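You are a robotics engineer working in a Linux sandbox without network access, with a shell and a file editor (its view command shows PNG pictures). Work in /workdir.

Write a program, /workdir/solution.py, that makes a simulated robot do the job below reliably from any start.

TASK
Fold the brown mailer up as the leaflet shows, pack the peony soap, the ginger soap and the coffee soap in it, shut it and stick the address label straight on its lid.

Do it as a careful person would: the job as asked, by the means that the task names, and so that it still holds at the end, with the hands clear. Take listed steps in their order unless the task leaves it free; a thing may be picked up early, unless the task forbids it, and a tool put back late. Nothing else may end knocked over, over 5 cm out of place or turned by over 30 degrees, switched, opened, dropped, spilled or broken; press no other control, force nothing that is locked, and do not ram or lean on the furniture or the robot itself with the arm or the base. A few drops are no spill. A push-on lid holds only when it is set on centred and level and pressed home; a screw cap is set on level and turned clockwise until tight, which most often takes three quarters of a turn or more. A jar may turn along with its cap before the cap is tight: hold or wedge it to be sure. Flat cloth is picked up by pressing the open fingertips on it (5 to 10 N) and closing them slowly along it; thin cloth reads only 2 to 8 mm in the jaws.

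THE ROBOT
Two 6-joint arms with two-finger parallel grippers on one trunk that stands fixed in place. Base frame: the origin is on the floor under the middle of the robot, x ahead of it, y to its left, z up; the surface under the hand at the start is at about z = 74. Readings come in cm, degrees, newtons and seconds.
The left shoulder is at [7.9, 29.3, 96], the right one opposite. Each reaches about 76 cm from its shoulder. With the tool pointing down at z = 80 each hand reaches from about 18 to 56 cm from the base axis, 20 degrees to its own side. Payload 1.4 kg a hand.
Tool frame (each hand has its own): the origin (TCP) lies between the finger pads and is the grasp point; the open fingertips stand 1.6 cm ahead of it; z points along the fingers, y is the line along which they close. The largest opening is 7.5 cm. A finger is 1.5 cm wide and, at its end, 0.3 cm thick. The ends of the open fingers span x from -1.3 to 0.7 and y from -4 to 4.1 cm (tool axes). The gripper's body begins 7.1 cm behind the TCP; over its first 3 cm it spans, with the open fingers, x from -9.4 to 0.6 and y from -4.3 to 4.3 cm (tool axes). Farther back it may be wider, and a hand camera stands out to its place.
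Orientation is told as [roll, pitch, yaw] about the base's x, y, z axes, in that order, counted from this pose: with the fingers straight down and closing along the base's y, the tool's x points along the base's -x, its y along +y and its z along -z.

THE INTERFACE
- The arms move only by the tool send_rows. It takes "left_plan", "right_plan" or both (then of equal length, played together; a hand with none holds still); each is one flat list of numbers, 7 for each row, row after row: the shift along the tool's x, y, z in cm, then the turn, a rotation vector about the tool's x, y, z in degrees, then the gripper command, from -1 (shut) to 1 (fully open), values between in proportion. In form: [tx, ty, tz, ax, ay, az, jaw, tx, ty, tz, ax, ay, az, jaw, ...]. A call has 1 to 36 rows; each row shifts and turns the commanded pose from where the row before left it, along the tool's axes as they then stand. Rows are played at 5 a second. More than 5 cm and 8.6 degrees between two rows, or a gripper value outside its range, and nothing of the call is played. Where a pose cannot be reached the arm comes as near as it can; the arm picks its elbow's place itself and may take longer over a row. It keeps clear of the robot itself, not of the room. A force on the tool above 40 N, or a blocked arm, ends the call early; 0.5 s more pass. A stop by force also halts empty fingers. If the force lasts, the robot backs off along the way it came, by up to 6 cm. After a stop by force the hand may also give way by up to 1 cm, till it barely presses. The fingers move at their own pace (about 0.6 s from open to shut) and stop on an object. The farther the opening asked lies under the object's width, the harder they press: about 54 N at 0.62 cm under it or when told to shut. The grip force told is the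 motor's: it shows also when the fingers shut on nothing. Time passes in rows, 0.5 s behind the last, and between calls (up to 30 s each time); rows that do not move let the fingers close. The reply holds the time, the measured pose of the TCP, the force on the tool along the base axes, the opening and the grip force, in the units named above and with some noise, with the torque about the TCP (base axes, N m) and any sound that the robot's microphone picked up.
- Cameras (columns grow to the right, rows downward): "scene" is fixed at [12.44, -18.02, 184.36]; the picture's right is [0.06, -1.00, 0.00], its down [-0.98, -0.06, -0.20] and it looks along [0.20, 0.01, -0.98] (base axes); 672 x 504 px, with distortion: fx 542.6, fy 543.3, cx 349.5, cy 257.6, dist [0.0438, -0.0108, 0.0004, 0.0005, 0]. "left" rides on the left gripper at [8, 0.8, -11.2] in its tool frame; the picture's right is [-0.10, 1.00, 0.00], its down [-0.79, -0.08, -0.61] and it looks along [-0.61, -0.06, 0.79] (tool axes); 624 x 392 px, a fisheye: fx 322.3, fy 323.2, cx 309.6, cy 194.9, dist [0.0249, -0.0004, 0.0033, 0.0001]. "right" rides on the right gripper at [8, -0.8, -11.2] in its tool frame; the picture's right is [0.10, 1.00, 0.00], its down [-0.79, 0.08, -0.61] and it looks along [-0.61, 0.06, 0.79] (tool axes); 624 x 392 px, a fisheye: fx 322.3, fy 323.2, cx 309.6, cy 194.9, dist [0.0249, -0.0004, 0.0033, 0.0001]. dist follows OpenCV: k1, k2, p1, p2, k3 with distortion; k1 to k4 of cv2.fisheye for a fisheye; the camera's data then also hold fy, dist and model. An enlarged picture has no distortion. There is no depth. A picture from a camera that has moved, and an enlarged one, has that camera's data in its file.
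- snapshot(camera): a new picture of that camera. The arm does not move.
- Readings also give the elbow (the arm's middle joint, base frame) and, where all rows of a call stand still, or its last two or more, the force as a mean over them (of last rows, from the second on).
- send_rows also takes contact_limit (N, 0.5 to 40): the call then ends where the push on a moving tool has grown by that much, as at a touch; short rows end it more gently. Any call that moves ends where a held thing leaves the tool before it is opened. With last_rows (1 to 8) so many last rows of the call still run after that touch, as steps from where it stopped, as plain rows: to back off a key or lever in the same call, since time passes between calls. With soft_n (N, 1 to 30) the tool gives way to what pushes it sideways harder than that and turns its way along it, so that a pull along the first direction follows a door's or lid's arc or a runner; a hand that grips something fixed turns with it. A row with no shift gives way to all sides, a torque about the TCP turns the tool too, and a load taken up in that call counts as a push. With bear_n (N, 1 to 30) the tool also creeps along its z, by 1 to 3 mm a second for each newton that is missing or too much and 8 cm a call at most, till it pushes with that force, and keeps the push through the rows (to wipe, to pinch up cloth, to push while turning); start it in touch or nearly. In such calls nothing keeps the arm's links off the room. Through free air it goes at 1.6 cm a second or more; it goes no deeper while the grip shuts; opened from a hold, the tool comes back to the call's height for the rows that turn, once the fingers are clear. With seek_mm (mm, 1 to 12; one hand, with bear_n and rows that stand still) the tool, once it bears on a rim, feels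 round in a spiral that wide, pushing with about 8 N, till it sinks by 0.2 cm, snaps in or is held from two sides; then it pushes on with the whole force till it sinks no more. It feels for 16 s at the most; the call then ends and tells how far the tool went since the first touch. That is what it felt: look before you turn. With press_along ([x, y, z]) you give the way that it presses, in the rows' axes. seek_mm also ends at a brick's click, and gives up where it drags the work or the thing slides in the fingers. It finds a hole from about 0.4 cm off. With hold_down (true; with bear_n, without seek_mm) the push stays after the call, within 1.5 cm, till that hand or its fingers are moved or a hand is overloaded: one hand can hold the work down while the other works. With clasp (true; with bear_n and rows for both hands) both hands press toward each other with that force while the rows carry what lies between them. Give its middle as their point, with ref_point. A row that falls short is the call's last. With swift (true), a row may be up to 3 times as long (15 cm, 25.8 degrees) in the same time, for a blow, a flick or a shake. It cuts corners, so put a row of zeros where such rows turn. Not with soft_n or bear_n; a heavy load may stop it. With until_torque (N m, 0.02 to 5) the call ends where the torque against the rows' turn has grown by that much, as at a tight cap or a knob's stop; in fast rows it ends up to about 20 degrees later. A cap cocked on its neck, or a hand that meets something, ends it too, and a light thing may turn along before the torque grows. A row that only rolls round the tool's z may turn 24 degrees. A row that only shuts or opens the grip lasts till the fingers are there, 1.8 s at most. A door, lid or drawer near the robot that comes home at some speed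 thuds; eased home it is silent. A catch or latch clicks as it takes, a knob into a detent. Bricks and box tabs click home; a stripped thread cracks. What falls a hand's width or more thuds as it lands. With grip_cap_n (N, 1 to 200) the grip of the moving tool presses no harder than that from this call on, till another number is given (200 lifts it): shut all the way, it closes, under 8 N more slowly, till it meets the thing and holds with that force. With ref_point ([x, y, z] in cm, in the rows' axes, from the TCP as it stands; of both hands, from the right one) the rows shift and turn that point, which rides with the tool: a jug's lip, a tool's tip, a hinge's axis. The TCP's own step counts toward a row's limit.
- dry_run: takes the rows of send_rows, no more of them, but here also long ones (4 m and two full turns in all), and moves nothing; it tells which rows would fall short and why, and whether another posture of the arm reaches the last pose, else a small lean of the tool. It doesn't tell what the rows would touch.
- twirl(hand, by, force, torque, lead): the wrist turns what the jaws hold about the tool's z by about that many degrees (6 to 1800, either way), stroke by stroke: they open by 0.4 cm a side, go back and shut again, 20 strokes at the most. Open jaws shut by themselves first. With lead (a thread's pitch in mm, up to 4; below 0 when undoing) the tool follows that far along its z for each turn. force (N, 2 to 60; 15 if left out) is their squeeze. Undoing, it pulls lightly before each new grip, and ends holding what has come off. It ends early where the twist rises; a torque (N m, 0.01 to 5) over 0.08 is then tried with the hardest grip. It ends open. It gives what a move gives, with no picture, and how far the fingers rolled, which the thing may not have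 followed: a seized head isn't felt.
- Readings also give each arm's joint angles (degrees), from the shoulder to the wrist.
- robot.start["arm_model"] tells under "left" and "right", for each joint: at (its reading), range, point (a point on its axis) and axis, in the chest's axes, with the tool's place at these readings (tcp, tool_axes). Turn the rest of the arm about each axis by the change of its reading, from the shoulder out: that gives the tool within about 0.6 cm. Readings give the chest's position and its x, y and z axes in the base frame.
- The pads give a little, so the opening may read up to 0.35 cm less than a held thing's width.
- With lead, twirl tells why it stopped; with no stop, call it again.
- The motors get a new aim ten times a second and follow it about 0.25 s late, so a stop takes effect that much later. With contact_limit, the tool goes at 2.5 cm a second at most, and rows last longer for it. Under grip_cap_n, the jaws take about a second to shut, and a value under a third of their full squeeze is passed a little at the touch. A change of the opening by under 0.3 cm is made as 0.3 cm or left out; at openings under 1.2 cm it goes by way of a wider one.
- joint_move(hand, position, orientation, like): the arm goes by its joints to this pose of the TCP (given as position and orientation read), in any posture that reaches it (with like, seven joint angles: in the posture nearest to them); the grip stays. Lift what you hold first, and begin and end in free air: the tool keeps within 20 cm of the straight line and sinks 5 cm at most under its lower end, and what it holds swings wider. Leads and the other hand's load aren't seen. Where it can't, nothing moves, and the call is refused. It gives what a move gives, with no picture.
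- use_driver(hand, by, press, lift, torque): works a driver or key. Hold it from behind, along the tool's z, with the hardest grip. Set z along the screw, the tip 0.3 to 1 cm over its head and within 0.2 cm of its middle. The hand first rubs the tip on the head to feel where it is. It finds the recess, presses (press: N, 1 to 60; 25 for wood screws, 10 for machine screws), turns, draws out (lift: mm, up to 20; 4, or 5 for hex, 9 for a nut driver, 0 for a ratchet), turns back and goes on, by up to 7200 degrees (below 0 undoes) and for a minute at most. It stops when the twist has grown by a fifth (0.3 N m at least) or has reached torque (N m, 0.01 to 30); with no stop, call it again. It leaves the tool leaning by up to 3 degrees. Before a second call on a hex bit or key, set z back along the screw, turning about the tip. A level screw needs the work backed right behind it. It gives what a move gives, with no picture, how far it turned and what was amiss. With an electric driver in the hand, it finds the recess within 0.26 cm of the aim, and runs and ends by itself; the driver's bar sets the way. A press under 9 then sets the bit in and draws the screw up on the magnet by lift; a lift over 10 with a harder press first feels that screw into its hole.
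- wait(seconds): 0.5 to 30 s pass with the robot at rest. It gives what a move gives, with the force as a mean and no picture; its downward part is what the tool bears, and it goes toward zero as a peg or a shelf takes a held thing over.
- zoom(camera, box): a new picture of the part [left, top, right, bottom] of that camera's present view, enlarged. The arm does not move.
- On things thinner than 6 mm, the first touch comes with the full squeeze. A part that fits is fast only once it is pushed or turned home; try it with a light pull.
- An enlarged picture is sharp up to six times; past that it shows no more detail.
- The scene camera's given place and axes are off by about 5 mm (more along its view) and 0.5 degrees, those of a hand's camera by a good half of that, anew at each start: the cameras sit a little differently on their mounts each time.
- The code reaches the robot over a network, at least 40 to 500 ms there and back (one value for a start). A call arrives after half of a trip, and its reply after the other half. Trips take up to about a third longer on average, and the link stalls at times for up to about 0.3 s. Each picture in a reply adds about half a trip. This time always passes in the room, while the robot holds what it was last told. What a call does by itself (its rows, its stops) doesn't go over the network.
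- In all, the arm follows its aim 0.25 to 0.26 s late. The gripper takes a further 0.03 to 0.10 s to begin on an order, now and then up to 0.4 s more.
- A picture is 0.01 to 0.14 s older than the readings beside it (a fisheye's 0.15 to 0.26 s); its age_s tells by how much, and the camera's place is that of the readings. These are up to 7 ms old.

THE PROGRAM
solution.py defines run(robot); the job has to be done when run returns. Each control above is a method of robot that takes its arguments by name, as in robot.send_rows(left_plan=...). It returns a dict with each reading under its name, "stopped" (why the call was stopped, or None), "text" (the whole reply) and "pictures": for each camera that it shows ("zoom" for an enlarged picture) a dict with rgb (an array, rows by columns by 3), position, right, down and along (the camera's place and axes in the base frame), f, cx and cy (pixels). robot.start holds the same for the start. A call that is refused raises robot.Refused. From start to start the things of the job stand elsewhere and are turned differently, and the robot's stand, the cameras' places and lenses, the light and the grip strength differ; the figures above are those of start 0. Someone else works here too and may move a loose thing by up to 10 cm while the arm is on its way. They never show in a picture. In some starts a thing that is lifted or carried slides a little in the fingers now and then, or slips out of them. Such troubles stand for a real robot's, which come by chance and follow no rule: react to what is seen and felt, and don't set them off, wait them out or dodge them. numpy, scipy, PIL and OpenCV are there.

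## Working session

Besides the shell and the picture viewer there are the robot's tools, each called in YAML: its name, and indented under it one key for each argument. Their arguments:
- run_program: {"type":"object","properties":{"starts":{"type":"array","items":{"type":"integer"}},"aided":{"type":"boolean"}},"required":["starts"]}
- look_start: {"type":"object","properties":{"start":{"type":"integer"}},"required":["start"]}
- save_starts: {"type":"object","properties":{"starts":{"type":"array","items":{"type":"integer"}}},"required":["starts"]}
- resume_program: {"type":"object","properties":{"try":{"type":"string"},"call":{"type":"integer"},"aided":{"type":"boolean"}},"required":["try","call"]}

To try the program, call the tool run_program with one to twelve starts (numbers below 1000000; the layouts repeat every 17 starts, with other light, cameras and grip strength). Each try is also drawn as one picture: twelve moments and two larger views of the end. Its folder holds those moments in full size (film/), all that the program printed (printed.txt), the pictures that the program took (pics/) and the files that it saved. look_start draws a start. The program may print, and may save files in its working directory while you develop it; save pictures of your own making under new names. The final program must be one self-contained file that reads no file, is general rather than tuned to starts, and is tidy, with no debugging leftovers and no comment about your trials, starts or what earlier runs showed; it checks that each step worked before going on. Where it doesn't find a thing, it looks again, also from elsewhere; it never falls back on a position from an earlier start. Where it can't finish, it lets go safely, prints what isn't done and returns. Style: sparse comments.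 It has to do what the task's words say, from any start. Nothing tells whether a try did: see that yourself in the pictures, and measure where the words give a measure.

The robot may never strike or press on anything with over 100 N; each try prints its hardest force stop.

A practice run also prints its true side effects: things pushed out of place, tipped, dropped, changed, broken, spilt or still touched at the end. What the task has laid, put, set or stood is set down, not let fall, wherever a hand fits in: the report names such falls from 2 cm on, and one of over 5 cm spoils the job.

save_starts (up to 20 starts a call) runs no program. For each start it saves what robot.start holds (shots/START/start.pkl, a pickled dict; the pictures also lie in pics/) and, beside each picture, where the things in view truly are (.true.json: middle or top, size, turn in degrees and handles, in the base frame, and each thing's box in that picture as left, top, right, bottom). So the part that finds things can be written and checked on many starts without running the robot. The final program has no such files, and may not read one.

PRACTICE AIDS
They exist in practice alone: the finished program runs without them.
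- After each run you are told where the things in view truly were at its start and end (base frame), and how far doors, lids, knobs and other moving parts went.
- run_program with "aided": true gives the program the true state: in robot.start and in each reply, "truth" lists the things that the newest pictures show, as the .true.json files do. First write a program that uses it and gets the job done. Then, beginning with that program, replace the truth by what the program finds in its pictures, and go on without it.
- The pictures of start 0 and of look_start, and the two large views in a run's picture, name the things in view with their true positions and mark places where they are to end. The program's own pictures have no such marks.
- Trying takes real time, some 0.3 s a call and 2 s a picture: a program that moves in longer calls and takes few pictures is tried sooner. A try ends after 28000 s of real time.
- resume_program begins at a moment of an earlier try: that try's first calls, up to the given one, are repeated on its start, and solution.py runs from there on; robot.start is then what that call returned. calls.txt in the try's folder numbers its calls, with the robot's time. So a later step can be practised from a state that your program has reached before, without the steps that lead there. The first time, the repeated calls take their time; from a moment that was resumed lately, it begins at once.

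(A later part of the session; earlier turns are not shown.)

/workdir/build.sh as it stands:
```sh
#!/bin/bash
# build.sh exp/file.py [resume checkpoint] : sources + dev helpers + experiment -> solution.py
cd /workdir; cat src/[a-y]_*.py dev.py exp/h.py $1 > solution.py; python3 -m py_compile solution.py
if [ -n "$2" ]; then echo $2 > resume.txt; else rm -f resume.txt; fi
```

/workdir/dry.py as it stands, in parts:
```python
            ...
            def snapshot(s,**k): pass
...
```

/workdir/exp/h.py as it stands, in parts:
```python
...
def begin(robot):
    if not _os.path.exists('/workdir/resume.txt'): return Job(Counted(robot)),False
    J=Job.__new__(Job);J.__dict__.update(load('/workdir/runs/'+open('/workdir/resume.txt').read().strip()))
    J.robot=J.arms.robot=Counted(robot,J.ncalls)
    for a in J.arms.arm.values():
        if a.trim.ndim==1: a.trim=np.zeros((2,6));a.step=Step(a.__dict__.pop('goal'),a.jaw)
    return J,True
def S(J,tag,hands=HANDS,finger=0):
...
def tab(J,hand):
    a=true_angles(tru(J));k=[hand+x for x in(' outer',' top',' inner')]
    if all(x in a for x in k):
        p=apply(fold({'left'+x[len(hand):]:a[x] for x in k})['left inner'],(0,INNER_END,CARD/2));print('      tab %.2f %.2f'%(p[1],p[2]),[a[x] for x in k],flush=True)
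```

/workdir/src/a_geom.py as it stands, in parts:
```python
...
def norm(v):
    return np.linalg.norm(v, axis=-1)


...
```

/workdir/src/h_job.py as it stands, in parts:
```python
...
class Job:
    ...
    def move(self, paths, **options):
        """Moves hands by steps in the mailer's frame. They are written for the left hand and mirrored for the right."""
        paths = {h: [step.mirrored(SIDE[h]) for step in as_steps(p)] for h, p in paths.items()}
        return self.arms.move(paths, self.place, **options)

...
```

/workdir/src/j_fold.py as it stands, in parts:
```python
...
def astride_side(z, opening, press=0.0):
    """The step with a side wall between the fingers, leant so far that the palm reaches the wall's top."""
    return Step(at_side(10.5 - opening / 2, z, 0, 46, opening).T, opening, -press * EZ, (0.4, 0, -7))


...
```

```bash
cd /workdir && cat src/c_robot.py && cat src/d_mailer.py
```

```text
class Kinematics:
    """Closed-form inverse kinematics of one arm, from the robot's own arm model."""

    def __init__(self, model, chest):
        keep = [0, 1, 3, 4, 5, 6]
        self.q0 = np.array(model["at"])[keep]
        self.range = np.array(model["range"])[keep]
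        self.point = np.array(model["point"])[keep] + chest
        self.axis = unit(np.array(model["axis"])[keep])
        u, _, v = np.linalg.svd(np.array(model["tool_axes"]).T)
        self.tool0 = pose(np.array(model["tcp"]) + chest, u @ v)
        p, a = self.point, self.axis
        wrist = p[4] + a[4] * ((p[5] - p[4]) @ a[4])
        self.wrist_in_tool = apply(inv(self.tool0), wrist)
        self.radial0 = np.cross(a[1], EZ)
        flat = [vec((x - p[0]) @ self.radial0, x[2]) for x in (p[1], p[2], p[3], wrist)]
        self.shoulder = flat[0]
        links = np.diff(flat, axis=0)
        self.length = norm(links)
        self.slope0 = atan2(links[:, 1], links[:, 0])

    def frames(self, q):
        T, out = np.eye(4), []
        for p, a, d in zip(self.point, self.axis, q - self.q0):
            T = T @ turn_about(p, a, d)
            out.append(T)
        return np.array(out)

    def tool(self, q):
        return self.frames(q)[-1] @ self.tool0

    def joints(self, q):
        """A point on each joint's axis, the axes, and the tool's pose."""
        F = self.frames(q)
        R = F[:, :3, :3]
        return dot(R, self.point[:, None]) + F[:, :3, 3], dot(R, self.axis[:, None]), F[-1] @ self.tool0

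    def solve(self, T):
        w = apply(T, self.wrist_in_tool) - self.point[0] * (1, 1, 0)
        radial = unit(w * (1, 1, 0))
        slope3 = atan2(T[2, 2], T[:3, 2] @ radial)
        d = vec(w @ radial, w[2]) - self.length[2] * vec(cos(slope3), sin(slope3)) - self.shoulder
        a, b, c = self.length[0], self.length[1], norm(d)
        slack = a + b - c
        c = min(c, a + b - 1e-6)
        line = atan2(d[1], d[0])
        slope1 = line + np.degrees(np.arccos(np.clip((a * a + c * c - b * b) / (2 * a * c), -1, 1)))
        slope2 = line - np.degrees(np.arccos(np.clip((b * b + c * c - a * a) / (2 * b * c), -1, 1)))
        sink = wrap(self.slope0 - (slope1, slope2, slope3))
        swing = atan2(self.radial0[0] * radial[1] - self.radial0[1] * radial[0], self.radial0 @ radial)
        q = self.q0 + (swing * self.axis[0][2], sink[0], sink[1] - sink[0], wrap(sink[2] - sink[1]), 0, 0)
        for j, k in ((4, 2), (5, 0)):
            F = self.frames(q)[-1]
            n, have, want = F[:3, :3] @ self.axis[j], (F @ self.tool0)[:3, k], T[:3, k]
            q[j] += atan2(np.linalg.det([n, have, want]), have @ want - (have @ n) * (want @ n))
        q[5] = wrap(q[5])
        return q, slack

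    def margin(self, T):
        """Degrees to the nearest joint limit; below zero the pose is out of reach."""
        q, slack = self.solve(T)
        return min(np.min(q - self.range[:, 0]), np.min(self.range[:, 1] - q), 10 * (slack - 0.5))


def read_pose(reply, hand):
    R = Rotation.from_euler("xyz", reply[hand + "_orientation"], degrees=True).as_matrix()
    return pose(reply[hand + "_position"], R @ TOOL_DOWN)


def screw(axis, point, origin):
    """Twist about origin of a one-degree turn about each given line."""
    axis = np.atleast_2d(axis)
    return np.hstack([np.radians(np.cross(axis, origin - point)), axis]).T


def slide(direction):
    direction = np.atleast_2d(direction)
    return np.hstack([direction, 0 * direction]).T


class Step:
    """A pose of the hand, its opening, and the force and torque (N cm) that it is to exert at a point of it."""

    def __init__(self, T, opening=None, force=(0, 0, 0), point=(0.3, 0, 1.6), torque=(0, 0, 0)):
        self.T, self.opening = T, opening
        self.load = np.r_[force, np.cross(T[:3, :3] @ point, force) + torque].astype(float)

    def placed(self, frame, opening=None):
        step = Step(frame @ self.T, opening if self.opening is None else self.opening)
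        step.load = (self.load.reshape(2, 3) @ frame[:3, :3].T).ravel()
        return step

    def mirrored(self, side):
        M = np.diag([1.0, side, 1.0, 1.0])
        step = Step(M @ self.T @ M, self.opening)
        step.load = self.load * (1, side, 1, side, 1, side)
        return step

    def toward(self, other, s):
        step = Step(blend(self.T, other.T, s), self.opening + s * (other.opening - self.opening))
        step.load = self.load + s * (other.load - self.load)
        return step


def as_steps(path):
    return [g if isinstance(g, Step) else Step(g) for g in (path if isinstance(path, list) else [path])]


class Arm:
    """One arm: where it truly is, given its readings, and what to command to get it somewhere."""

    LAG = vec(0.32, 1.1, 0.87, 0.75, 0.6, 0.63)
    BIAS = vec(0, -0.13, -0.2, -0.1, 0, 0)
    STIFFNESS = vec(140, 140, 140, 17.5, 17.5, 17.5)
    PLAY = vec(0.22, 0.08, 0.06, 0.0, 0.08, 0.1)
    # Joint offsets, sag, link lengths, base shift, tool shift, passing error, camera mount.
    SPREAD = np.r_[1.3, 2.0, 2.5, 2.5, 2.0, 3.0, [0.7] * 3, [0.2] * 3, [0.5] * 3, [0.1] * 3,
                   [0.07] * 3, [0.15] * 3, [0.17] * 3, [0.2] * 3]
    PASSING, MOUNT = slice(18, 24), slice(24, 30)

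    def __init__(self, name, start):
        self.name = name
        self.kin = Kinematics(start["arm_model"][name], np.array(start["chest position"]))
        self.error = np.zeros(len(self.SPREAD))
        self.aim = self.read = read_pose(start, name)
        self.eye = inv(self.read) @ Camera(start["pictures"][name]).T
        self.q = self.want = self.kin.solve(self.read)[0]
        self.way = np.zeros(6)
        self.trim = np.zeros((2, 6))
        self.step = Step(self.read, OPEN)
        self.width = OPEN
        self.force = np.zeros(3)

    def model(self, q, way, with_slopes=False):
        e = self.error
        points, axes, T = self.kin.joints(q)
        load = np.cross(apply(T, (-3, 0, -10)) - points[1:4], -EZ) @ axes[1] / 30
        points, axes, T = self.kin.joints(q + e[:6] + np.r_[0, e[6:9] * load, 0, 0] - self.PLAY * way)
        shifts = slide(np.vstack([unit(np.diff(points[1:5], axis=0)), np.eye(3), T[:3, :3].T]))
        true = nudged(T, shifts @ e[9:18] + e[self.PASSING])
        if not with_slopes:
            return true
        turns = screw(axes, points, T[:3, 3])
        return true, np.hstack([turns, turns[:, 1:4] * load, shifts, np.eye(6)])

    def camera_pose(self, q):
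        """The hand camera's true pose, and how its twist depends on the arm's errors."""
        T, slopes = self.model(q, self.push(), True)
        C = T @ nudged(self.eye, self.error[self.MOUNT])
        carry = np.hstack([slide(np.eye(3)), screw(np.eye(3), T[:3, 3], C[:3, 3])])
        return C, np.hstack([carry @ slopes, np.kron(np.eye(2), T[:3, :3])])

    def push(self):
        return np.tanh((self.kin.solve(self.aim)[0] - self.q) / 0.3)

    @property
    def goal(self):
        return self.step.T

    @property
    def at(self):
        return self.model(self.q, self.push())

    def update(self, reply):
        self.read = read_pose(reply, self.name)
        self.q = self.kin.solve(self.read)[0]
        self.width = reply[self.name + "_width"]
        self.force = np.array(reply[self.name + "_wrist_force"])

    def reading_for(self, T, way):
        guess = T
        for _ in range(3):
            q = self.kin.solve(guess)[0]
            guess = guess @ inv(self.model(q, way)) @ T
        return guess

    def margin(self, T):
        return self.kin.margin(self.reading_for(T, 0.0))

    def rows(self, steps):
        """Commanded poses for steps; each joint is led by what its friction and its load hold it back."""
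        out, want, way = [], self.want, self.way
        for step in steps:
            q = self.kin.solve(self.reading_for(step.T, 0.0))[0]
            loaded = q + step.load @ self.jacobian(q) / self.STIFFNESS
            way = np.clip(way + (loaded - want) / 0.15, -1, 1)
            self.trim = self.trim * np.exp(-np.abs(loaded - want) / 6)
            want = loaded
            led = np.clip(loaded + self.lead(q, way), *(self.kin.range + (0.3, -0.3)).T)
            out.append((self.kin.tool(led), step, want, way))
        return out

    def jacobian(self, q):
        points, axes, T = self.kin.joints(q)
        return np.hstack([np.cross(axes, T[:3, 3] - points), axes]).T

    def exerted(self, point=(0.3, 0, 1.6)):
        """The force at a point of the hand that best explains how far the joints are held back."""
        J = self.jacobian(self.q)
        J = J[:3] + np.cross(J[3:].T, self.read[:3, :3] @ point).T
        behind = self.kin.solve(self.aim)[0] - self.q - self.BIAS - 0.7 * self.LAG * self.way
        return np.linalg.lstsq((J / self.STIFFNESS / self.LAG).T, behind / self.LAG, rcond=None)[0]

    def lead(self, q, way):
        points, axes, T = self.kin.joints(q)
        lever = np.abs(np.cross(apply(T, (-3, 0, -10)) - points, EZ) @ axes[1])
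        lag = self.LAG + self.PLAY + (0, 0.033 * (lever[1] - 35), 0, 0.02 * lever[3], 0, 0)
        return way * (lag + np.where(way > 0, *self.trim)) + self.BIAS

    def miss(self):
        tips = [apply(T, [(0, 4, 1.6), (0, -4, 1.6)]) for T in (self.goal, self.at)]
        return norm(tips[0] - tips[1]).max()

    def correct(self):
        """Adds to each joint's lead what it fell short by in free air, or turns a joint round that went well past."""
        short = self.kin.solve(self.reading_for(self.goal, 0.0))[0] - (self.q - self.PLAY * self.push())
        self.way = self.way.copy()
        for j, size in enumerate((0.2, 0.2, 0.25, 0.4, 0.4, 0.8)):
            if abs(self.way[j]) > 0.99 and self.way[j] * short[j] > 0:
                self.trim[int(short[j] < 0), j] += 0.8 * abs(short[j])
            elif abs(short[j]) > size:
                self.way[j] = np.sign(short[j])
                self.trim[int(short[j] < 0), j] = -0.15
        self.trim = np.clip(self.trim, -0.8, 0.8)

    def let_be(self):
        self.aim, self.want, self.way = self.read, self.q, np.zeros(6)
        self.step = Step(self.at, self.step.opening)


class Arms:
    """Turns paths of true hand poses into rows and keeps track of what was commanded."""

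    def __init__(self, robot):
        self.robot = robot
        self.reply = robot.start
        self.arm = {h: Arm(h, robot.start) for h in HANDS}
        self.sounds = ""

    def __getitem__(self, hand):
        return self.arm[hand]

    def note(self, reply):
        self.reply = reply
        self.sounds += " ".join(line for line in reply["text"].splitlines() if line.startswith("heard"))
        for arm in self.arm.values():
            arm.update(reply)

    def play(self, steps, **options):
        """Plays steps for one or both hands. Returns False where the call ended early."""
        rows = {h: self[h].rows(s) for h, s in steps.items()}
        fine, last = [], {h: self[h].aim for h in rows}
        for row in zip(*rows.values()):
            far = np.max([gap(last[h], r[0]) for h, r in zip(rows, row)], axis=0)
            n = int(max(1, np.ceil(far[0] / 4.9), np.ceil(far[1] / 8.5)))
            fine += [{h: (blend(last[h], r[0], (i + 1) / n), *r[1:]) for h, r in zip(rows, row)} for i in range(n)]
            last = {h: r[0] for h, r in zip(rows, row)}
        for first in range(0, len(fine), 36):
            part, plans = fine[first:first + 36], {}
            for h in rows:
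                aims = [self[h].aim] + [row[h][0] for row in part]
                plans[h + "_plan"] = []
                for before, after, row in zip(aims, aims[1:], part):
                    change = inv(before) @ after
                    jaw = np.clip(2 * row[h][1].opening / OPEN - 1, -1, 1)
                    plans[h + "_plan"] += [round(float(x), 4) for x in (*change[:3, 3], *rotvec(change[:3, :3]), jaw)]
            reply = self.robot.send_rows(**plans, **options)
            ended = re.search(r"(?:as far as the arm can:|stopped in) row (\d+)", reply["text"])
            for h, row in part[min(int(ended.group(1)), len(part)) - 1 if ended else -1].items():
                self[h].aim, self[h].step, self[h].want, self[h].way = row
            self.note(reply)
            if "now the measured one" in reply["text"]:
                idle = {h: self[h].step for h in HANDS if h not in rows}
                for arm in self.arm.values():
                    arm.let_be()
                if "left the tool" in reply["text"]:
                    left = fine[first + min(int(ended.group(1)), len(part)) - 1:]
                    return self.play({h: [idle[h] if h in idle else row[h][1] for row in left] for h in HANDS}, **options)
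                if idle:
                    self.play({h: [step] * 2 for h, step in idle.items()})
            if ended or reply["stopped"]:
                return False
        return True

    def move(self, paths, frame=np.eye(4), speed=20.0, spin=40.0, rest=0, **options):
        """Moves hands in step through lists of steps or plain poses, given in a frame."""
        paths = {h: as_steps(p) for h, p in paths.items()}
        last = {h: self[h].step for h in paths}
        steps = {h: [] for h in paths}
        for k in range(max(map(len, paths.values()))):
            goals = {h: p[min(k, len(p) - 1)].placed(frame, last[h].opening) for h, p in paths.items()}
            far = np.max([gap(last[h].T, goals[h].T) for h in paths], axis=0)
            n = int(max(1, np.ceil(5 * far[0] / speed - 0.05), np.ceil(5 * far[1] / spin - 0.05)))
            for h in paths:
                steps[h] += [last[h].toward(goals[h], (i + 1) / n) for i in range(n)]
            last = goals
        return self.play({h: s + s[-1:] * rest for h, s in steps.items()}, **options)

    def settle(self, *hands, within=0.3):
        for _ in range(2):
            off = [h for h in hands if self[h].miss() > within]
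            if not off:
                break
            for h in off:
                self[h].correct()
            self.play({h: [self[h].step] * 2 for h in off})

    def grip(self, openings, **options):
        steps = {h: self[h].step.placed(np.eye(4)) for h in openings}
        for h, opening in openings.items():
            steps[h].opening = opening
        self.play({h: [step] for h, step in steps.items()}, **options)

    def wait(self, seconds):
        self.note(self.robot.wait(seconds=seconds))


# The blank in its own frame (cm): origin under the middle of the base, x toward the lid, y to the left.
CARD = 0.28
HALF_X, HALF_Y, WALL = 5.9, 10.8, 6.75
LID_X, TUCK_X, TUCK_END = 12.65, 24.15, 30.3
TOP_Y, INNER_Y, INNER_END = 17.65, 18.35, 24.82
EAR_Y, EAR_END, WING_Y, WING_END = 10.5, 15.95, 9.73, 15.57


def blank_panels():
    """name: (parent, point on the crease, crease axis, outline)."""
    def both(half):
        return half + [(x, -y) for x, y in half[::-1]]

    notch = [(-12.63 + 1.07 * sin(a), 1.07 * cos(a)) for a in (0, 25, 50, 77)]
    panels = {
        "base": (None, None, None, both([(-HALF_X, HALF_Y), (HALF_X, HALF_Y)])),
        "front": ("base", (-HALF_X, 0), EY, both([(-HALF_X, EAR_Y), (-12.63, EAR_Y)] + notch)),
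        "back": ("base", (HALF_X, 0), -EY, both([(HALF_X, EAR_Y), (LID_X, EAR_Y)])),
        "lid": ("back", (LID_X, 0), -EY, both([(LID_X, WING_Y), (TUCK_X, WING_Y)])),
        "tuck": ("lid", (TUCK_X, 0), -EY,
                 both([(TUCK_X, 9.22), (28.1, 9.22), (28.95, 9.05), (29.65, 8.58), (30.13, 7.87), (TUCK_END, 7.0)])),
    }
    ear = [(6.17, EAR_Y), (6.17, 15.55), (6.57, EAR_END), (10.85, EAR_END), (12.22, 13.5), (12.42, EAR_Y)]
    wing = [(12.95, WING_Y), (13.1, 10.75), (13.55, 11.8), (14.2, 12.7), (15.1, 13.65), (16.3, 14.6),
            (17.8, WING_END), (21.4, WING_END), (23.45, WING_Y)]
    for hand, s in SIDE.items():
        def side(points):
            return [(x, s * y) for x, y in points]

        def strip(y0, x0, y1, x1):
            return side([(-x0, y0), (x0, y0), (x1, y1), (-x1, y1)])

        panels[hand + " outer"] = ("base", (0, s * HALF_Y), s * EX, strip(HALF_Y, 6.02, TOP_Y, 6.02))
        panels[hand + " top"] = (hand + " outer", (0, s * TOP_Y), s * EX, strip(TOP_Y, 5.62, INNER_Y, 5.6))
        panels[hand + " inner"] = (hand + " top", (0, s * INNER_Y), s * EX, strip(INNER_Y, 5.6, INNER_END, 5.33))
        panels[hand + " front ear"] = ("front", (0, s * EAR_Y), s * EX, side([(-x, y) for x, y in ear]))
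        panels[hand + " back ear"] = ("back", (0, s * EAR_Y), s * EX, side(ear))
        panels[hand + " wing"] = ("lid", (0, s * WING_Y), s * EX, side(wing))
    return panels


PANELS = blank_panels()
NAMES = list(PANELS)
CREASES = NAMES[1:]


def fold(angles):
    """For each panel, the map from flat coordinates to the folded mailer's."""
    frames = {"base": np.eye(4)}
    for name in CREASES:
        parent, point, axis, _ = PANELS[name]
        frames[name] = frames[parent] @ turn_about(vec(*point, CARD / 2), axis, angles.get(name, 0.0))
    return frames


def moved_by(name):
    return [] if name == "base" else [name] + moved_by(PANELS[name][0])


def sides_of(outline):
    """Start, end and outward normal of each side of a polygon."""
    a = np.array(outline, float)
    b = np.roll(a, -1, axis=0)
    t = unit(b - a) * np.sign(np.sum(a[:, 0] * b[:, 1] - a[:, 1] * b[:, 0]))
    return a, b, np.column_stack([t[:, 1], -t[:, 0]])


def panel_bounds():
    """Each panel's convex outline as rows of (normal, distance)."""
    bounds = np.tile(vec(0, 0, 1), (len(NAMES), 12, 1))
    for k, name in enumerate(NAMES):
        a, _, n = sides_of(cv2.convexHull(np.float32(PANELS[name][3]))[:, 0])
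        bounds[k, :len(a)] = np.column_stack([n, dot(a, n)])
    return bounds


BOUNDS = panel_bounds()


def depth_in(points):
    """How far flat points (..., panel, 2) lie inside their panels."""
    return np.min(BOUNDS[..., 2] - dot(points[..., None, :], BOUNDS[..., :2]), axis=-1)


def edge_samples(step=0.7):
    """Points along all panel outlines: panel, place, outward normal, and the panel across a crease or -1."""
    rows = []
    for k, name in enumerate(NAMES):
        for a, b, n in zip(*sides_of(PANELS[name][3])):
            count = max(1, int(norm(b - a) / step))
            for s in (np.arange(count) + 0.5) / count:
                p = a + s * (b - a)
                across = np.flatnonzero(depth_in(np.tile(p + 0.05 * n, (len(NAMES), 1))) > 0)
                rows.append((k, *p, 0, *n, 0, across[0] if len(across) else -1))
    rows = np.array(rows)
    return rows[:, 0].astype(int), rows[:, 1:4], rows[:, 4:7], rows[:, 7].astype(int)


EDGE_PANEL, EDGE_POINT, EDGE_NORMAL, EDGE_ACROSS = edge_samples()
CARRIES = np.array([[c in moved_by(name) for c in CREASES] for name in NAMES], float)


def hits(frames, eye, points):
    """For each ray from eye through a point and each panel: where it meets it, in units of the point's range."""
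    back = np.array([inv(F) for F in frames])
    origin = back[:, :3, :3] @ eye + back[:, :3, 3]
    ray = np.einsum("kij,nj->nki", back[:, :3, :3], points - eye)
    t = (CARD / 2 - origin[:, 2]) / np.where(np.abs(ray[..., 2]) < 1e-9, 1e-9, ray[..., 2])
    inside = depth_in(origin[:, :2] + t[..., None] * ray[..., :2]) > 0
    return np.where(inside & (t > 0), t, np.inf)


def box_corners(x, y, z):
    return np.array([(a, b, c) for a in x for b in y for c in z], float)


def hand_parts(hand, opening):
    """The hand as convex pieces in its tool frame."""
    finger = [(1.6, -0.4, 0.25), (0.0, -1.4, 0.45), (-1.7, -3.0, 0.7), (-5.5, -6.8, 2.3), (-7.1, -7.6, 2.3)]
    parts = []
    for s in (1, -1):
        rings = [box_corners((x, 0.65), (s * opening / 2, s * (opening / 2 + thick)), (z,)) for z, x, thick in finger]
        parts += [np.vstack(rings[:3]), np.vstack(rings[2:])]
    y = 0.8 * SIDE[hand]
    return parts + [box_corners((-9.4, 0.6), (-4.3, 4.3), (-7.1, -10.1)),
                    box_corners((-7.6, -1.2), (-3.2, 3.2), (-10.1, -20.0)),
                    np.vstack([box_corners((-1.5,), (-1.2, 1.2), (-11, -14)), box_corners((9,), (y - 1, y + 1), (-13, -15))]),
                    box_corners((6.3, 11.5), (y - 2.2, y + 2.2), (-10.2, -15.5))]
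```

```bash
cd /workdir && cat src/l_shut.py && cat exp/e30.py && cat runs/051_start10/printed.txt && cat runs/042_start10/printed.txt
```

```text
UPRIGHT = {"back": 90}


def on_wing(angle, opening, rest=None):
    """The step that has a wing of the upright lid between the fingers."""
    crease = apply(fold(UPRIGHT)["lid"], (18.4, WING_Y, CARD / 2))
    T = turn_about(crease, EZ, angle) @ touch(crease + 2.2 * EY, tilted(-90, 45, -90)).T
    return Step(T, opening, torque=EZ * (0 if rest is None else resistance("wing", angle, rest)))


def astride_wing(angle, rest, away=0.0):
    """The step with one finger behind the lid and the tip of the other on a wing's outer face."""
    wing = fold({**UPRIGHT, "left wing": angle})["left wing"]
    tip = apply(wing, (20, WING_Y + 3.6, -0.1 - away))
    opening = HALF_X + CARD / 2 + np.interp(angle, (100, 140), (1.0, -0.1)) - tip[0] - 0.12
    push = wing[:3, 2] * (0, 1, 0) * resistance("wing", angle, rest) / 3.6
    return touch(tip, tilted(-90, 60, -90), max(0.0, opening), -1, push)


def both(path):
    return dict.fromkeys(HANDS, path)


def backed(step, by, opening=None):
    return lifted(step, -by * step.T[:3, 2], opening)


def fold_wings(job):
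    """Turns both wings in by a pinch, then squeezes them flat on the lid so that they stay square to it."""
    job.travel(both(backed(on_wing(0, 4.5), 7)), height=15)
    job.move(both(on_wing(0, 4.5)), speed=10, rest=1)
    job.arms.settle(*HANDS)
    job.arms.grip(dict.fromkeys(HANDS, 0))
    S(job, 'pinched')
    job.move(both([on_wing(a, 0, 0) for a in sweep(0, 108, 7)]), rest=1)
    S(job, 'turned')
    rest = set_by(105)
    free = on_wing(rest, 3.0)
    job.move(both([on_wing(a, 0, rest) for a in sweep(108, rest, 8)] + [free, free, backed(free, 7)]), speed=12)
    S(job, 'free')
    start = astride_wing(rest, rest, 0.8)
    job.move(both([backed(start, 6), start]), speed=12, rest=1)
    job.arms.settle(*HANDS)
    job.move(both([astride_wing(a, rest) for a in sweep(rest, 130, 8)]), rest=1)
    S(job, 'swept', HANDS, -1)
    job.move(both([astride_wing(a, rest) for a in sweep(135, 178, 8)]), rest=3)
    S(job, 'flat', HANDS, -1)
    clear = astride_wing(88, 92, 1.0)
    job.move(both([astride_wing(a, 92) for a in sweep(170, 90, 10)] + [clear, backed(clear, 6)]), speed=12)
    job.track.expect({"left wing": 92, "right wing": 92}, 4)


def on_tuck(angle, opening, rest=None):
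    """The step that has the tuck flap of the upright lid between the fingers."""
    crease = apply(fold(UPRIGHT)["lid"], (TUCK_X, 0.5, CARD / 2))
    T = turn_about(crease, -EY, angle) @ touch(crease + 1.8 * EZ, tilted(-90, 42, -90)).T
    if rest is None:
        return Step(T, opening)
    torque = resistance("tuck", angle, rest)
    return Step(T, opening, (torque / 13, 0, -10), apply(inv(T), crease), -torque * EY)


def start_tuck(job, hand):
    """Bends the tuck flap forward by a pinch, as far as the wrist goes."""
    turns = [a for a in sweep(0, 88, 4) if job.margin(hand, on_tuck(a, 0)) > 5]
    start = on_tuck(0, 5)
    job.travel({hand: lifted(start, 12 * EY + EZ)}, height=20)
    job.move({hand: start}, speed=12, rest=1)
    job.arms.settle(hand)
    job.arms.grip({hand: 0})
    job.move({hand: [on_tuck(a, 0, 0) for a in (0, *sweep(0, turns[-1], 6))]}, rest=1)
    S(job, 'turned', [hand])
    rest = set_by(turns[-1] - 4)
    free = on_tuck(rest, 3.5)
    job.move({hand: [on_tuck(a, 0, rest) for a in sweep(turns[-1], rest, 8)] + [free, free, backed(free, 7.5)]}, speed=12)
    job.track.expect({"tuck": rest, "lid": 0}, 5)


def astride_corner(lid, tuck, lean, slack=0.0, away=0.0, force=(0, 0, 0)):
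    """The step with one fingertip on the tuck flap and the other behind the lid, either side of their crease."""
    frames = fold({**UPRIGHT, "lid": lid, "tuck": tuck})
    tip = apply(frames["tuck"], (TUCK_X + 3.6, 1, -0.1 - away))
    opening = apply(inv(frames["lid"]), tip)[2] / cos(lid - lean) - 0.12 + slack
    return touch(tip, rot(EY, -lean) @ tilted(-90, 40, -90), opening, -1, force)


def on_lid(lid, lean, opening, press):
    tip = apply(fold({**UPRIGHT, "lid": lid})["lid"], (TUCK_X - 3.3, 1, 0))
    return touch(tip, rot(EY, -lean) @ tilted(-90, 40, -90), opening, 1, -press * EZ)


def shut_lid(job, hand):
    """Takes the lid by its corner with the tuck flap squeezed in, brings that flap inside the front wall and presses the lid home."""
    rest, lid, bent = job.angles["tuck"], job.angles["lid"], 120
    start = astride_corner(lid, rest, 5, 2.5, 1.2)
    job.move({hand: [lifted(start, 3 * EZ + 4 * EY), start]}, speed=10, rest=1)
    job.arms.settle(hand)
    job.move({hand: [astride_corner(lid + t / 15, t, np.interp(t, (rest, 100), (5, -12)), np.interp(t, (95, bent), (2, 0)),
                                    force=-EZ * resistance("tuck", t, rest) / 3.6) for t in sweep(rest, bent, 7)]}, rest=2)
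    S(job, 'corner', [hand], -1)

    def lowered(a):
        down = np.interp(a, (15, 67), (10, 6))
        return astride_corner(a, bent, a - 21, force=(min(0, down * sin(a) - resistance("lid", a, lid) / 8.5) / cos(a), 0, -down))

    for part in (sweep(lid + 8, 30, 5), sweep(35, 55, 5), sweep(58, 67, 3)):
        job.move({hand: [lowered(a) for a in part]}, rest=1)
        S(job, 'lowered', [hand], -1)
    job.move({hand: [on_lid(68, 30, 5.4, 6), on_lid(70, 15, 6.8, 7)]}, rest=1)
    S(job, 'opened', [hand], 1)
    job.move({hand: [on_lid(a, 12, 7.2, 8) for a in sweep(74, 90, 4)] + [on_lid(92, 12, 7.2, 12)]}, rest=2)
    S(job, 'pressed', [hand], 1)
    job.move({hand: [on_lid(90, 12, 7.2, 3), lifted(on_lid(90, 12, 7.2, 0), 7 * EZ)]}, speed=10)
    job.track.expect({"tuck": 90, "lid": 90, "left wing": 90, "right wing": 90}, 3)
def sides(J):
    roll_side(J,'left');ckpt(J,'rolled');lock_side(J,'left');ckpt(J,'left')
    let_go(J,['right'],by=vec(-4,0,7))
    J.travel({'right':touch((-3,19,11),tilted(-30,27,-40),0)})
    carry_box(J,'left',J.place@pose((0,10,0)))
    J.look('right');S(J,'carried')
    roll_side(J,'right');lock_side(J,'right')
    let_go(J,['right']);J.move({'right':touch((-3,17,12),tilted(-30,27,-40),7.5)})
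    carry_box(J,'left',J.place@pose((0,-6,0)))
    let_go(J,['left'])
    J.travel({h:touch((-3,17,12),tilted(-30,27,-40),7.5) for h in HANDS})
    J.track.may_have_moved(.6,2);J.look(*HANDS);S(J,'box',[])
def lid(J):
    fold_wings(J)
    J.move({h:touch((-2,20,17),tilted(-70,50,-60),7.5) for h in HANDS},rest=3)
    J.track.may_have_moved(1,3);J.look(*HANDS);S(J,'wings',[])
    ckpt(J,'wings')
    start_tuck(J,'left')
    J.track.may_have_moved(1,3);J.look('right');S(J,'tuck',[]);cheat(J)
    shut_lid(J,'left')
    J.arms.wait(2);J.track.may_have_moved(1,3);J.look(*HANDS);S(J,'shut',[])
    ckpt(J,'shut')
def run(robot):
    J,resumed=begin(robot)
    sides(J)
    ckpt(J,'box')
    lid(J)
p24 1.3 200 l[2.8 9.6 1.8] e[ 0.4 -0.2 0.1][-1. -0. 0.] x[ 1. 1. -14.] w1.4 M[ 0.5 -0.2] -2 lbe90 lfe90 li109 lo90 lt70 rbe87 rfe92 rw-2 
      tab 9.99 0.77 [89.9, 69.6, 109.0]
p24 0.7 6 l[2.7 9.9 1.8] e[ 0.3 -0.1 0.1][ 0. -0. -0.] x[ 1. 1. -15.] w0.9 g7 M[ 0.5 -0.2] -2 lt71 
      tab 10.15 0.75 [89.9, 71.3, 108.8]
p24 0.7 10 l[2.7 9.9 1.8] e[ 0.3 -0.1 0.1][ 0. -0. -0.] x[ 1. 1. -15.] w0.9 g7 M[ 0.5 -0.2] -2  
      tab 10.15 0.74 [89.9, 71.4, 108.7]
p24 0.7 16 l[ 2.7 10. 1.7] e[ 0.3 -0.1 0. ][ 0. -0. -0.] x[ 1. 1. -15.] w0.9 g16 M[ 0.5 -0.2] -2  
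      tab 10.15 0.74 [90.0, 71.5, 108.6]
p24 0.7 25 l[2.7 9.9 1.7] e[ 0.3 -0.1 0. ][ 0. -0. -0.] x[ 1. 1. -15.] w0.9 g16 M[ 0.5 -0.2] -2  
      tab 10.15 0.74 [89.9, 71.6, 108.5]
p28 0.7 25 l[ 2.3 10.4 1.1] e[-0.2 0.3 -0.6][ 1. 1. -0.] x[ 1. 1. -18.] w0.9 g16 M[ 0.5 -0.2] -2  
      tab 10.15 0.73 [89.9, 72.3, 107.8]
p28 0.7 5 l[ 2.3 10.4 1.1] e[-0.1 0.3 -0.6][ 1. 1. -0.] x[ 1. 1. -18.] w0.9 g7 M[ 0.5 -0.2] -2 li107 lt73 
      tab 10.15 0.72 [89.8, 73.3, 106.9]
p28 1.3 25 l[ 2.3 10.1 0.9] e[-0.1 0.2 -0.8][0. 1. 0.] x[ 0. 1. -17.] w1.3 M[ 0.5 -0.2] -2 li90 lt89 |heard: click, click
      tab 10.04 0.53 [89.6, 89.4, 90.0]
p30 1.3 25 l[ 2.3 10.1 0.9] e[-0.2 0.3 -0.8][0. 1. 0.] x[ 0. 1. -18.] w1.3 M[ 0.5 -0.2] -2  
      tab 10.04 0.53 [89.6, 89.4, 90.0]
arc l[-0.3 8.3 8.8] e[-0.6 -0.5 0.7][-1. -2. -2.] x[-0. -1. -1.] w4.4 M[ 0.1 -0.1] -0 lbe90 lfe92 li60 lo86 lt8 rbe90 rfe92 
roll l[-0. 6.9 8.1] e[-0.3 0. 0. ][ 1. -2. -1.] x[-2. 0. -0.] w5.0 M[ 0.1 -0.1] -0 li69 lo90 lt12 
roll l[0.1 6.2 5.7] e[-0.8 -0. -0.4][ 1. -1. -2.] x[-2. 0. -1.] w5.0 M[ 0.1 -0.1] -0 li101 
roll l[0.4 6.6 3.2] e[-1.3 -0.1 -1. ][ 1. 1. -2.] x[-1. -0. -1.] w4.4 M[ 0.1 -0.1] -0 lfe90 li129 lt9 
  !! 210 |stopped in row 3 (left hand): the held thing left the tool; the commanded pose is now the measured one
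roll l[1.3 8. 2.5] e[-1.1 -0.1 -0.6][ 1. 2. -1.] x[ 4. -2. -8.] w2.9 g4 M[ 0.4 -0. ] -2 li132 lt24 rbe88 
  !! 212 |stopped in row 2 (left hand): the held thing left the tool; the commanded pose is now the measured one
roll l[1.9 9.5 2.3] e[-0.8 -0. -0.3][ 1. 2. -1.] x[ 4. -2. -5.] w1.4 g4 M[ 0.7 -0. ] -2 li123 lt50 rw-2 
  !! 214 |stopped in row 2 (left hand): the held thing left the tool; the commanded pose is now the measured one
p2.0 1.3 5 l[1.9 9.6 1.7] e[-0.8 -0.3 -0.3][ 0. 1. -1.] x[ 5. -0. -10.] w1.4 M[ 0.7 -0. ] -3 lt52 
      lo90.4 lt52.5 li122.1 lfe89.9 lbe90.0 [[40.8, 8.7, 78.0]]
p1.8 1.3 14 l[1.8 9.9 1.3] e[-0.9 -0.1 -0.5][ 1. 2. -1.] x[ 6. -0. -17.] w1.3 M[ 0.7 -0. ] -3 li101 lt78 
      lo89.6 lt78.2 li101.1 lfe89.5 lbe89.5 [[40.8, 8.9, 77.7]]
p1.6 1.3 20 l[1.7 9.9 1.2] e[-1. -0. -0.4][ 1. 2. -1.] x[ 7. -0. -22.] w1.3 M[ 0.7 -0. ] -3 li99 lt81 |heard: click, click
      lo89.6 lt80.9 li98.8 lfe89.5 lbe89.5 [[40.9, 8.9, 77.7]]
p1.5 1.3 24 l[ 1.3 10.2 0.7] e[-1.4 0.2 -0.8][ 1. 3. -1.] x[ 7. -0. -24.] w1.3 M[ 0.7 -0. ] -3 li96 lt84 
      lo89.6 lt84.0 li96.3 lfe89.5 lbe89.5 [[40.9, 8.9, 77.7]]
p1.5 1.3 28 l[ 1.2 10.3 0.5] e[-1.5 0.3 -1. ][ 1. 3. -1.] x[ 7. -0. -27.] w1.3 M[ 0.7 -0. ] -3 li90 lt91 
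      lo89.6 lt90.6 li89.8 lfe89.5 lbe89.5 [[40.9, 8.9, 77.6]]
p1.5 0.9 28 l[ 1.2 10.6 0.5] e[-1.5 0.5 -1. ][ 2. 3. -1.] x[ 7. 0. -26.] w0.9 g60 M[ 0.7 -0. ] -3  
      lo90.2 lt90.7 li89.8 lfe89.8 lbe89.8 [[40.9, 8.9, 77.6]]
p1.5 0.9 10 l[ 1.9 10.1 1.3] e[-0.8 -0.1 -0.2][ 1. 2. -1.] x[ 5. -0. -11.] w0.9 g60 M[ 0.7 -0. ] -3  
      lo90.1 lt90.8 li89.6 lfe89.7 lbe89.7 [[40.9, 8.9, 77.6]]
p2.5 3 0 l[3.7 8.9 3.2] e[ 1. -0.2 0.7][-1. -2. 1.] x[-1. 0. 1.] w3.0 M[ 0.7 -0. ] -3  
      lo89.6 lt89.7 li89.7 lfe89.5 lbe89.5 [[40.9, 8.9, 77.6]]
open M[ 0.7 -0. ] -3  
```

```bash
cd /workdir && cat > exp/e31.py <<'EOF'
def run(robot):
    J,resumed=begin(robot);h='left'
    J.robot.snapshot(camera='scene');tab(J,h)
    def go(op,presses,cap=200,rest=2,pitch=None):
        st=[astride_side(1.7,op,p) for p in presses]
        J.move({h:st},rest=rest,grip_cap_n=cap);S(J,f'p{presses[-1]} {op} c{cap} f{norm(J.arms[h].force):.0f} W{J.arms[h].width}',[h],-1);tab(J,h)
        return J.arms.sounds.count('click')>=2
    J.arms.sounds=''
    for op in (.95,.9,.85):
        go(1.35,(8,))
        go(op,(8,))
        if go(op,(14,20)): break
        if go(op,(25,29)): break
EOF
./build.sh exp/e31.py 053_start10/ck_rolled.pkl
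```

```text
(no output)
```

resume_program:
  try: "053_start10"
  call: 163
  aided: true

```text
start 10: the program ran to its end; ended at 328 s after 10 calls; force stops 0; side effects: parcel right back ear is still touched; parcel left side is still touched; parcel left inner is still touched; parcel right dust is still touched; parcel left roll is still touched; picture: runs/057_start10/film.png
truly, at the start (base frame, cm): brown mailer middle [37.3, -3.3, 74.1], turned -107.0 degrees; peony soap middle [35.1, 31.4, 75.0], turned -165.0 degrees; brown mailer inside top [37.7, -3.4, 74.3], turned -107.0 degrees; ginger soap middle [59.8, 26.1, 75.0], turned -124.0 degrees; coffee soap middle [49.0, 29.2, 75.0], turned -1.0 degrees; address label middle [38.6, -40.0, 81.6], turned -86.0 degrees; brown mailer right outer wall middle [33.2, -16.9, 74.1], turned to -0.0 degrees (shut 90.0, open 0.0); brown mailer front wall middle [28.4, -0.6, 74.1], turned to 0.0 degrees (shut 90.0, open 0.0); brown mailer right front ear middle [24.7, -13.2, 74.1], turned to -0.0 degrees (shut 90.0, open 0.0); brown mailer right wall top middle [32.1, -20.5, 74.1], turned to 0.0 degrees (shut 90.0, open 0.0); brown mailer back wall middle [46.2, -6.0, 74.1], turned to -0.0 degrees (shut 90.0, open 0.0); brown mailer right back ear middle [42.3, -18.5, 74.1], turned to 0.0 degrees (shut 90.0, open 0.0); brown mailer right inner wall middle [31.0, -24.0, 74.1], turned to 0.0 degrees (shut 90.0, open 0.0); brown mailer left front ear middle [32.3, 11.9, 74.1], turned to -0.0 degrees (shut 90.0, open 0.0); brown mailer left outer wall middle [41.4, 10.3, 74.1], turned to -0.0 degrees (shut 90.0, open 0.0); brown mailer right lid wing middle [51.4, -20.3, 74.1], turned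 to 0.0 degrees (shut 90.0, open 0.0)
truly, at the end (base frame, cm): brown mailer middle [38.6, -1.7, 74.1], turned -95.0 degrees; peony soap middle [35.1, 31.4, 75.0], turned -165.0 degrees; brown mailer inside top [39.0, -1.8, 74.3], turned -95.0 degrees; ginger soap middle [59.8, 26.1, 75.0], turned -124.0 degrees; coffee soap middle [49.0, 29.2, 75.0], turned -1.0 degrees; address label middle [38.6, -40.0, 81.6], turned -86.0 degrees; brown mailer left outer wall middle [39.6, 9.1, 77.6], turned to 89.8 degrees (shut 90.0, open 0.0); brown mailer left inner wall middle [39.5, 8.4, 77.7], turned to 99.6 degrees (shut 90.0, open 0.0); brown mailer right back ear middle [41.1, -12.6, 77.5], turned to 87.1 degrees (shut 90.0, open 0.0); brown mailer left back ear middle [43.0, 8.4, 77.5], turned to 89.5 degrees (shut 90.0, open 0.0); brown mailer left wall top middle [39.6, 8.7, 81.0], turned to 80.8 degrees (shut 90.0, open 0.0); brown mailer left front ear middle [36.2, 9.0, 77.5], turned to 89.5 degrees (shut 90.0, open 0.0); brown mailer right front ear middle [34.3, -11.8, 77.5], turned to 92.0 degrees (shut 90.0, open 0.0); brown mailer right outer wall middle [37.4, -15.9, 74.2], turned to 0.7 degrees (shut 90.0, open 0.0); brown mailer right lid wing middle [44.5, -14.5, 86.7], turned to -2.2 degrees (shut 90.0, open 0.0); brown mailer right wall top middle [37.1, -19.6, 74.2], turned to -0.8 degrees (shut 90.0, open 0.0)
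truly, parts that move: brown mailer right outer wall turns from 90 (shut) to 0 (open) degrees: -0 at the start, -0 to 0.7 on the way, 0.7 at the end; brown mailer front wall turns from 90 (shut) to 0 (open) degrees: 0 at the start, 0 to 0 on the way, 0 at the end; brown mailer right front ear turns from 90 (shut) to 0 (open) degrees: -0 at the start, -0 to 92 on the way, 92 at the end; brown mailer right wall top turns from 90 (shut) to 0 (open) degrees: 0 at the start, -0.8 to 0 on the way, -0.8 at the end; brown mailer back wall turns from 90 (shut) to 0 (open) degrees: -0 at the start, -0 to -0 on the way, -0 at the end; brown mailer right back ear turns from 90 (shut) to 0 (open) degrees: 0 at the start, 0 to 87.6 on the way, 87.1 at the end; brown mailer right inner wall turns from 90 (shut) to 0 (open) degrees: 0 at the start, 0 to 0 on the way, 0 at the end; brown mailer left front ear turns from 90 (shut) to 0 (open) degrees: -0 at the start, -0 to 90 on the way, 89.5 at the end
      tab 9.79 0.94 [90.4, 53.8, 122.3]
p8 1.35 c200 f12 W1.48 l[2.7 9.5 2.1] e[ 0.3 -0.3 0.4][-1. -1. -0.] x[ 1. 0. -7.] w1.5 M[ 0.5 -0.2] -2 lbe90 lfe90 li122 lo90 lt52 rbe88 rfe92 rw-2 
      tab 9.52 0.98 [90.3, 52.1, 121.5]
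p8 0.95 c200 f13 W0.99 l[2.7 9.9 2. ] e[ 0.3 -0.1 0.3][-1. -1. -0.] x[ 0. 0. -6.] w1.0 g4 M[ 0.5 -0.2] -2 lt58 
      tab 10.03 0.89 [90.4, 58.2, 120.3]
  !! 167 |stopped in row 4 (left hand): the held thing left the tool; the commanded pose is now the measured one
p20 0.95 c200 f20 W0.99 l[ 2.3 10.2 1.6] e[-0.1 0.2 -0.1][ 0. -0. 0.] x[ 1. 0. -15.] w1.0 M[ 0.5 -0.2] -2 li113 lt66 
      tab 10.15 0.80 [90.1, 66.5, 113.4]
p29 0.95 c200 f25 W0.99 l[ 2.1 10.5 1.1] e[-0.3 0.5 -0.6][ 1. 0. -0.] x[ 1. 1. -19.] w1.0 M[ 0.5 -0.2] -2 li108 lt72 
      tab 10.14 0.74 [89.9, 71.7, 108.3]
p8 1.35 c200 f1 W1.37 l[2.5 9.7 1.8] e[ 0.1 -0.1 0.1][-0. 0. -0.] x[ 0. 0. -4.] w1.4 M[ 0.5 -0.2] -2 li99 lt81 |heard: click, click
      tab 10.03 0.64 [89.6, 80.7, 98.6]
  !! 171 |stopped in row 3 (left hand): the held thing left the tool; the commanded pose is now the measured one
p8 0.9 c200 f13 W0.87 l[2.4 9.9 1.7] e[-0. -0.1 0. ][ 0. 0. -1.] x[ 2. 0. -7.] w0.9 g60 M[ 0.5 -0.2] -2  
      tab 10.16 0.63 [89.8, 80.8, 99.6]
p20 0.9 c200 f25 W0.87 l[ 2. 10.2 1.4] e[-0.4 0.2 -0.3][ 1. 1. -1.] x[ 2. 0. -15.] w0.9 g59 M[ 0.5 -0.2] -2  
      tab 10.16 0.63 [89.8, 80.8, 99.6]
```

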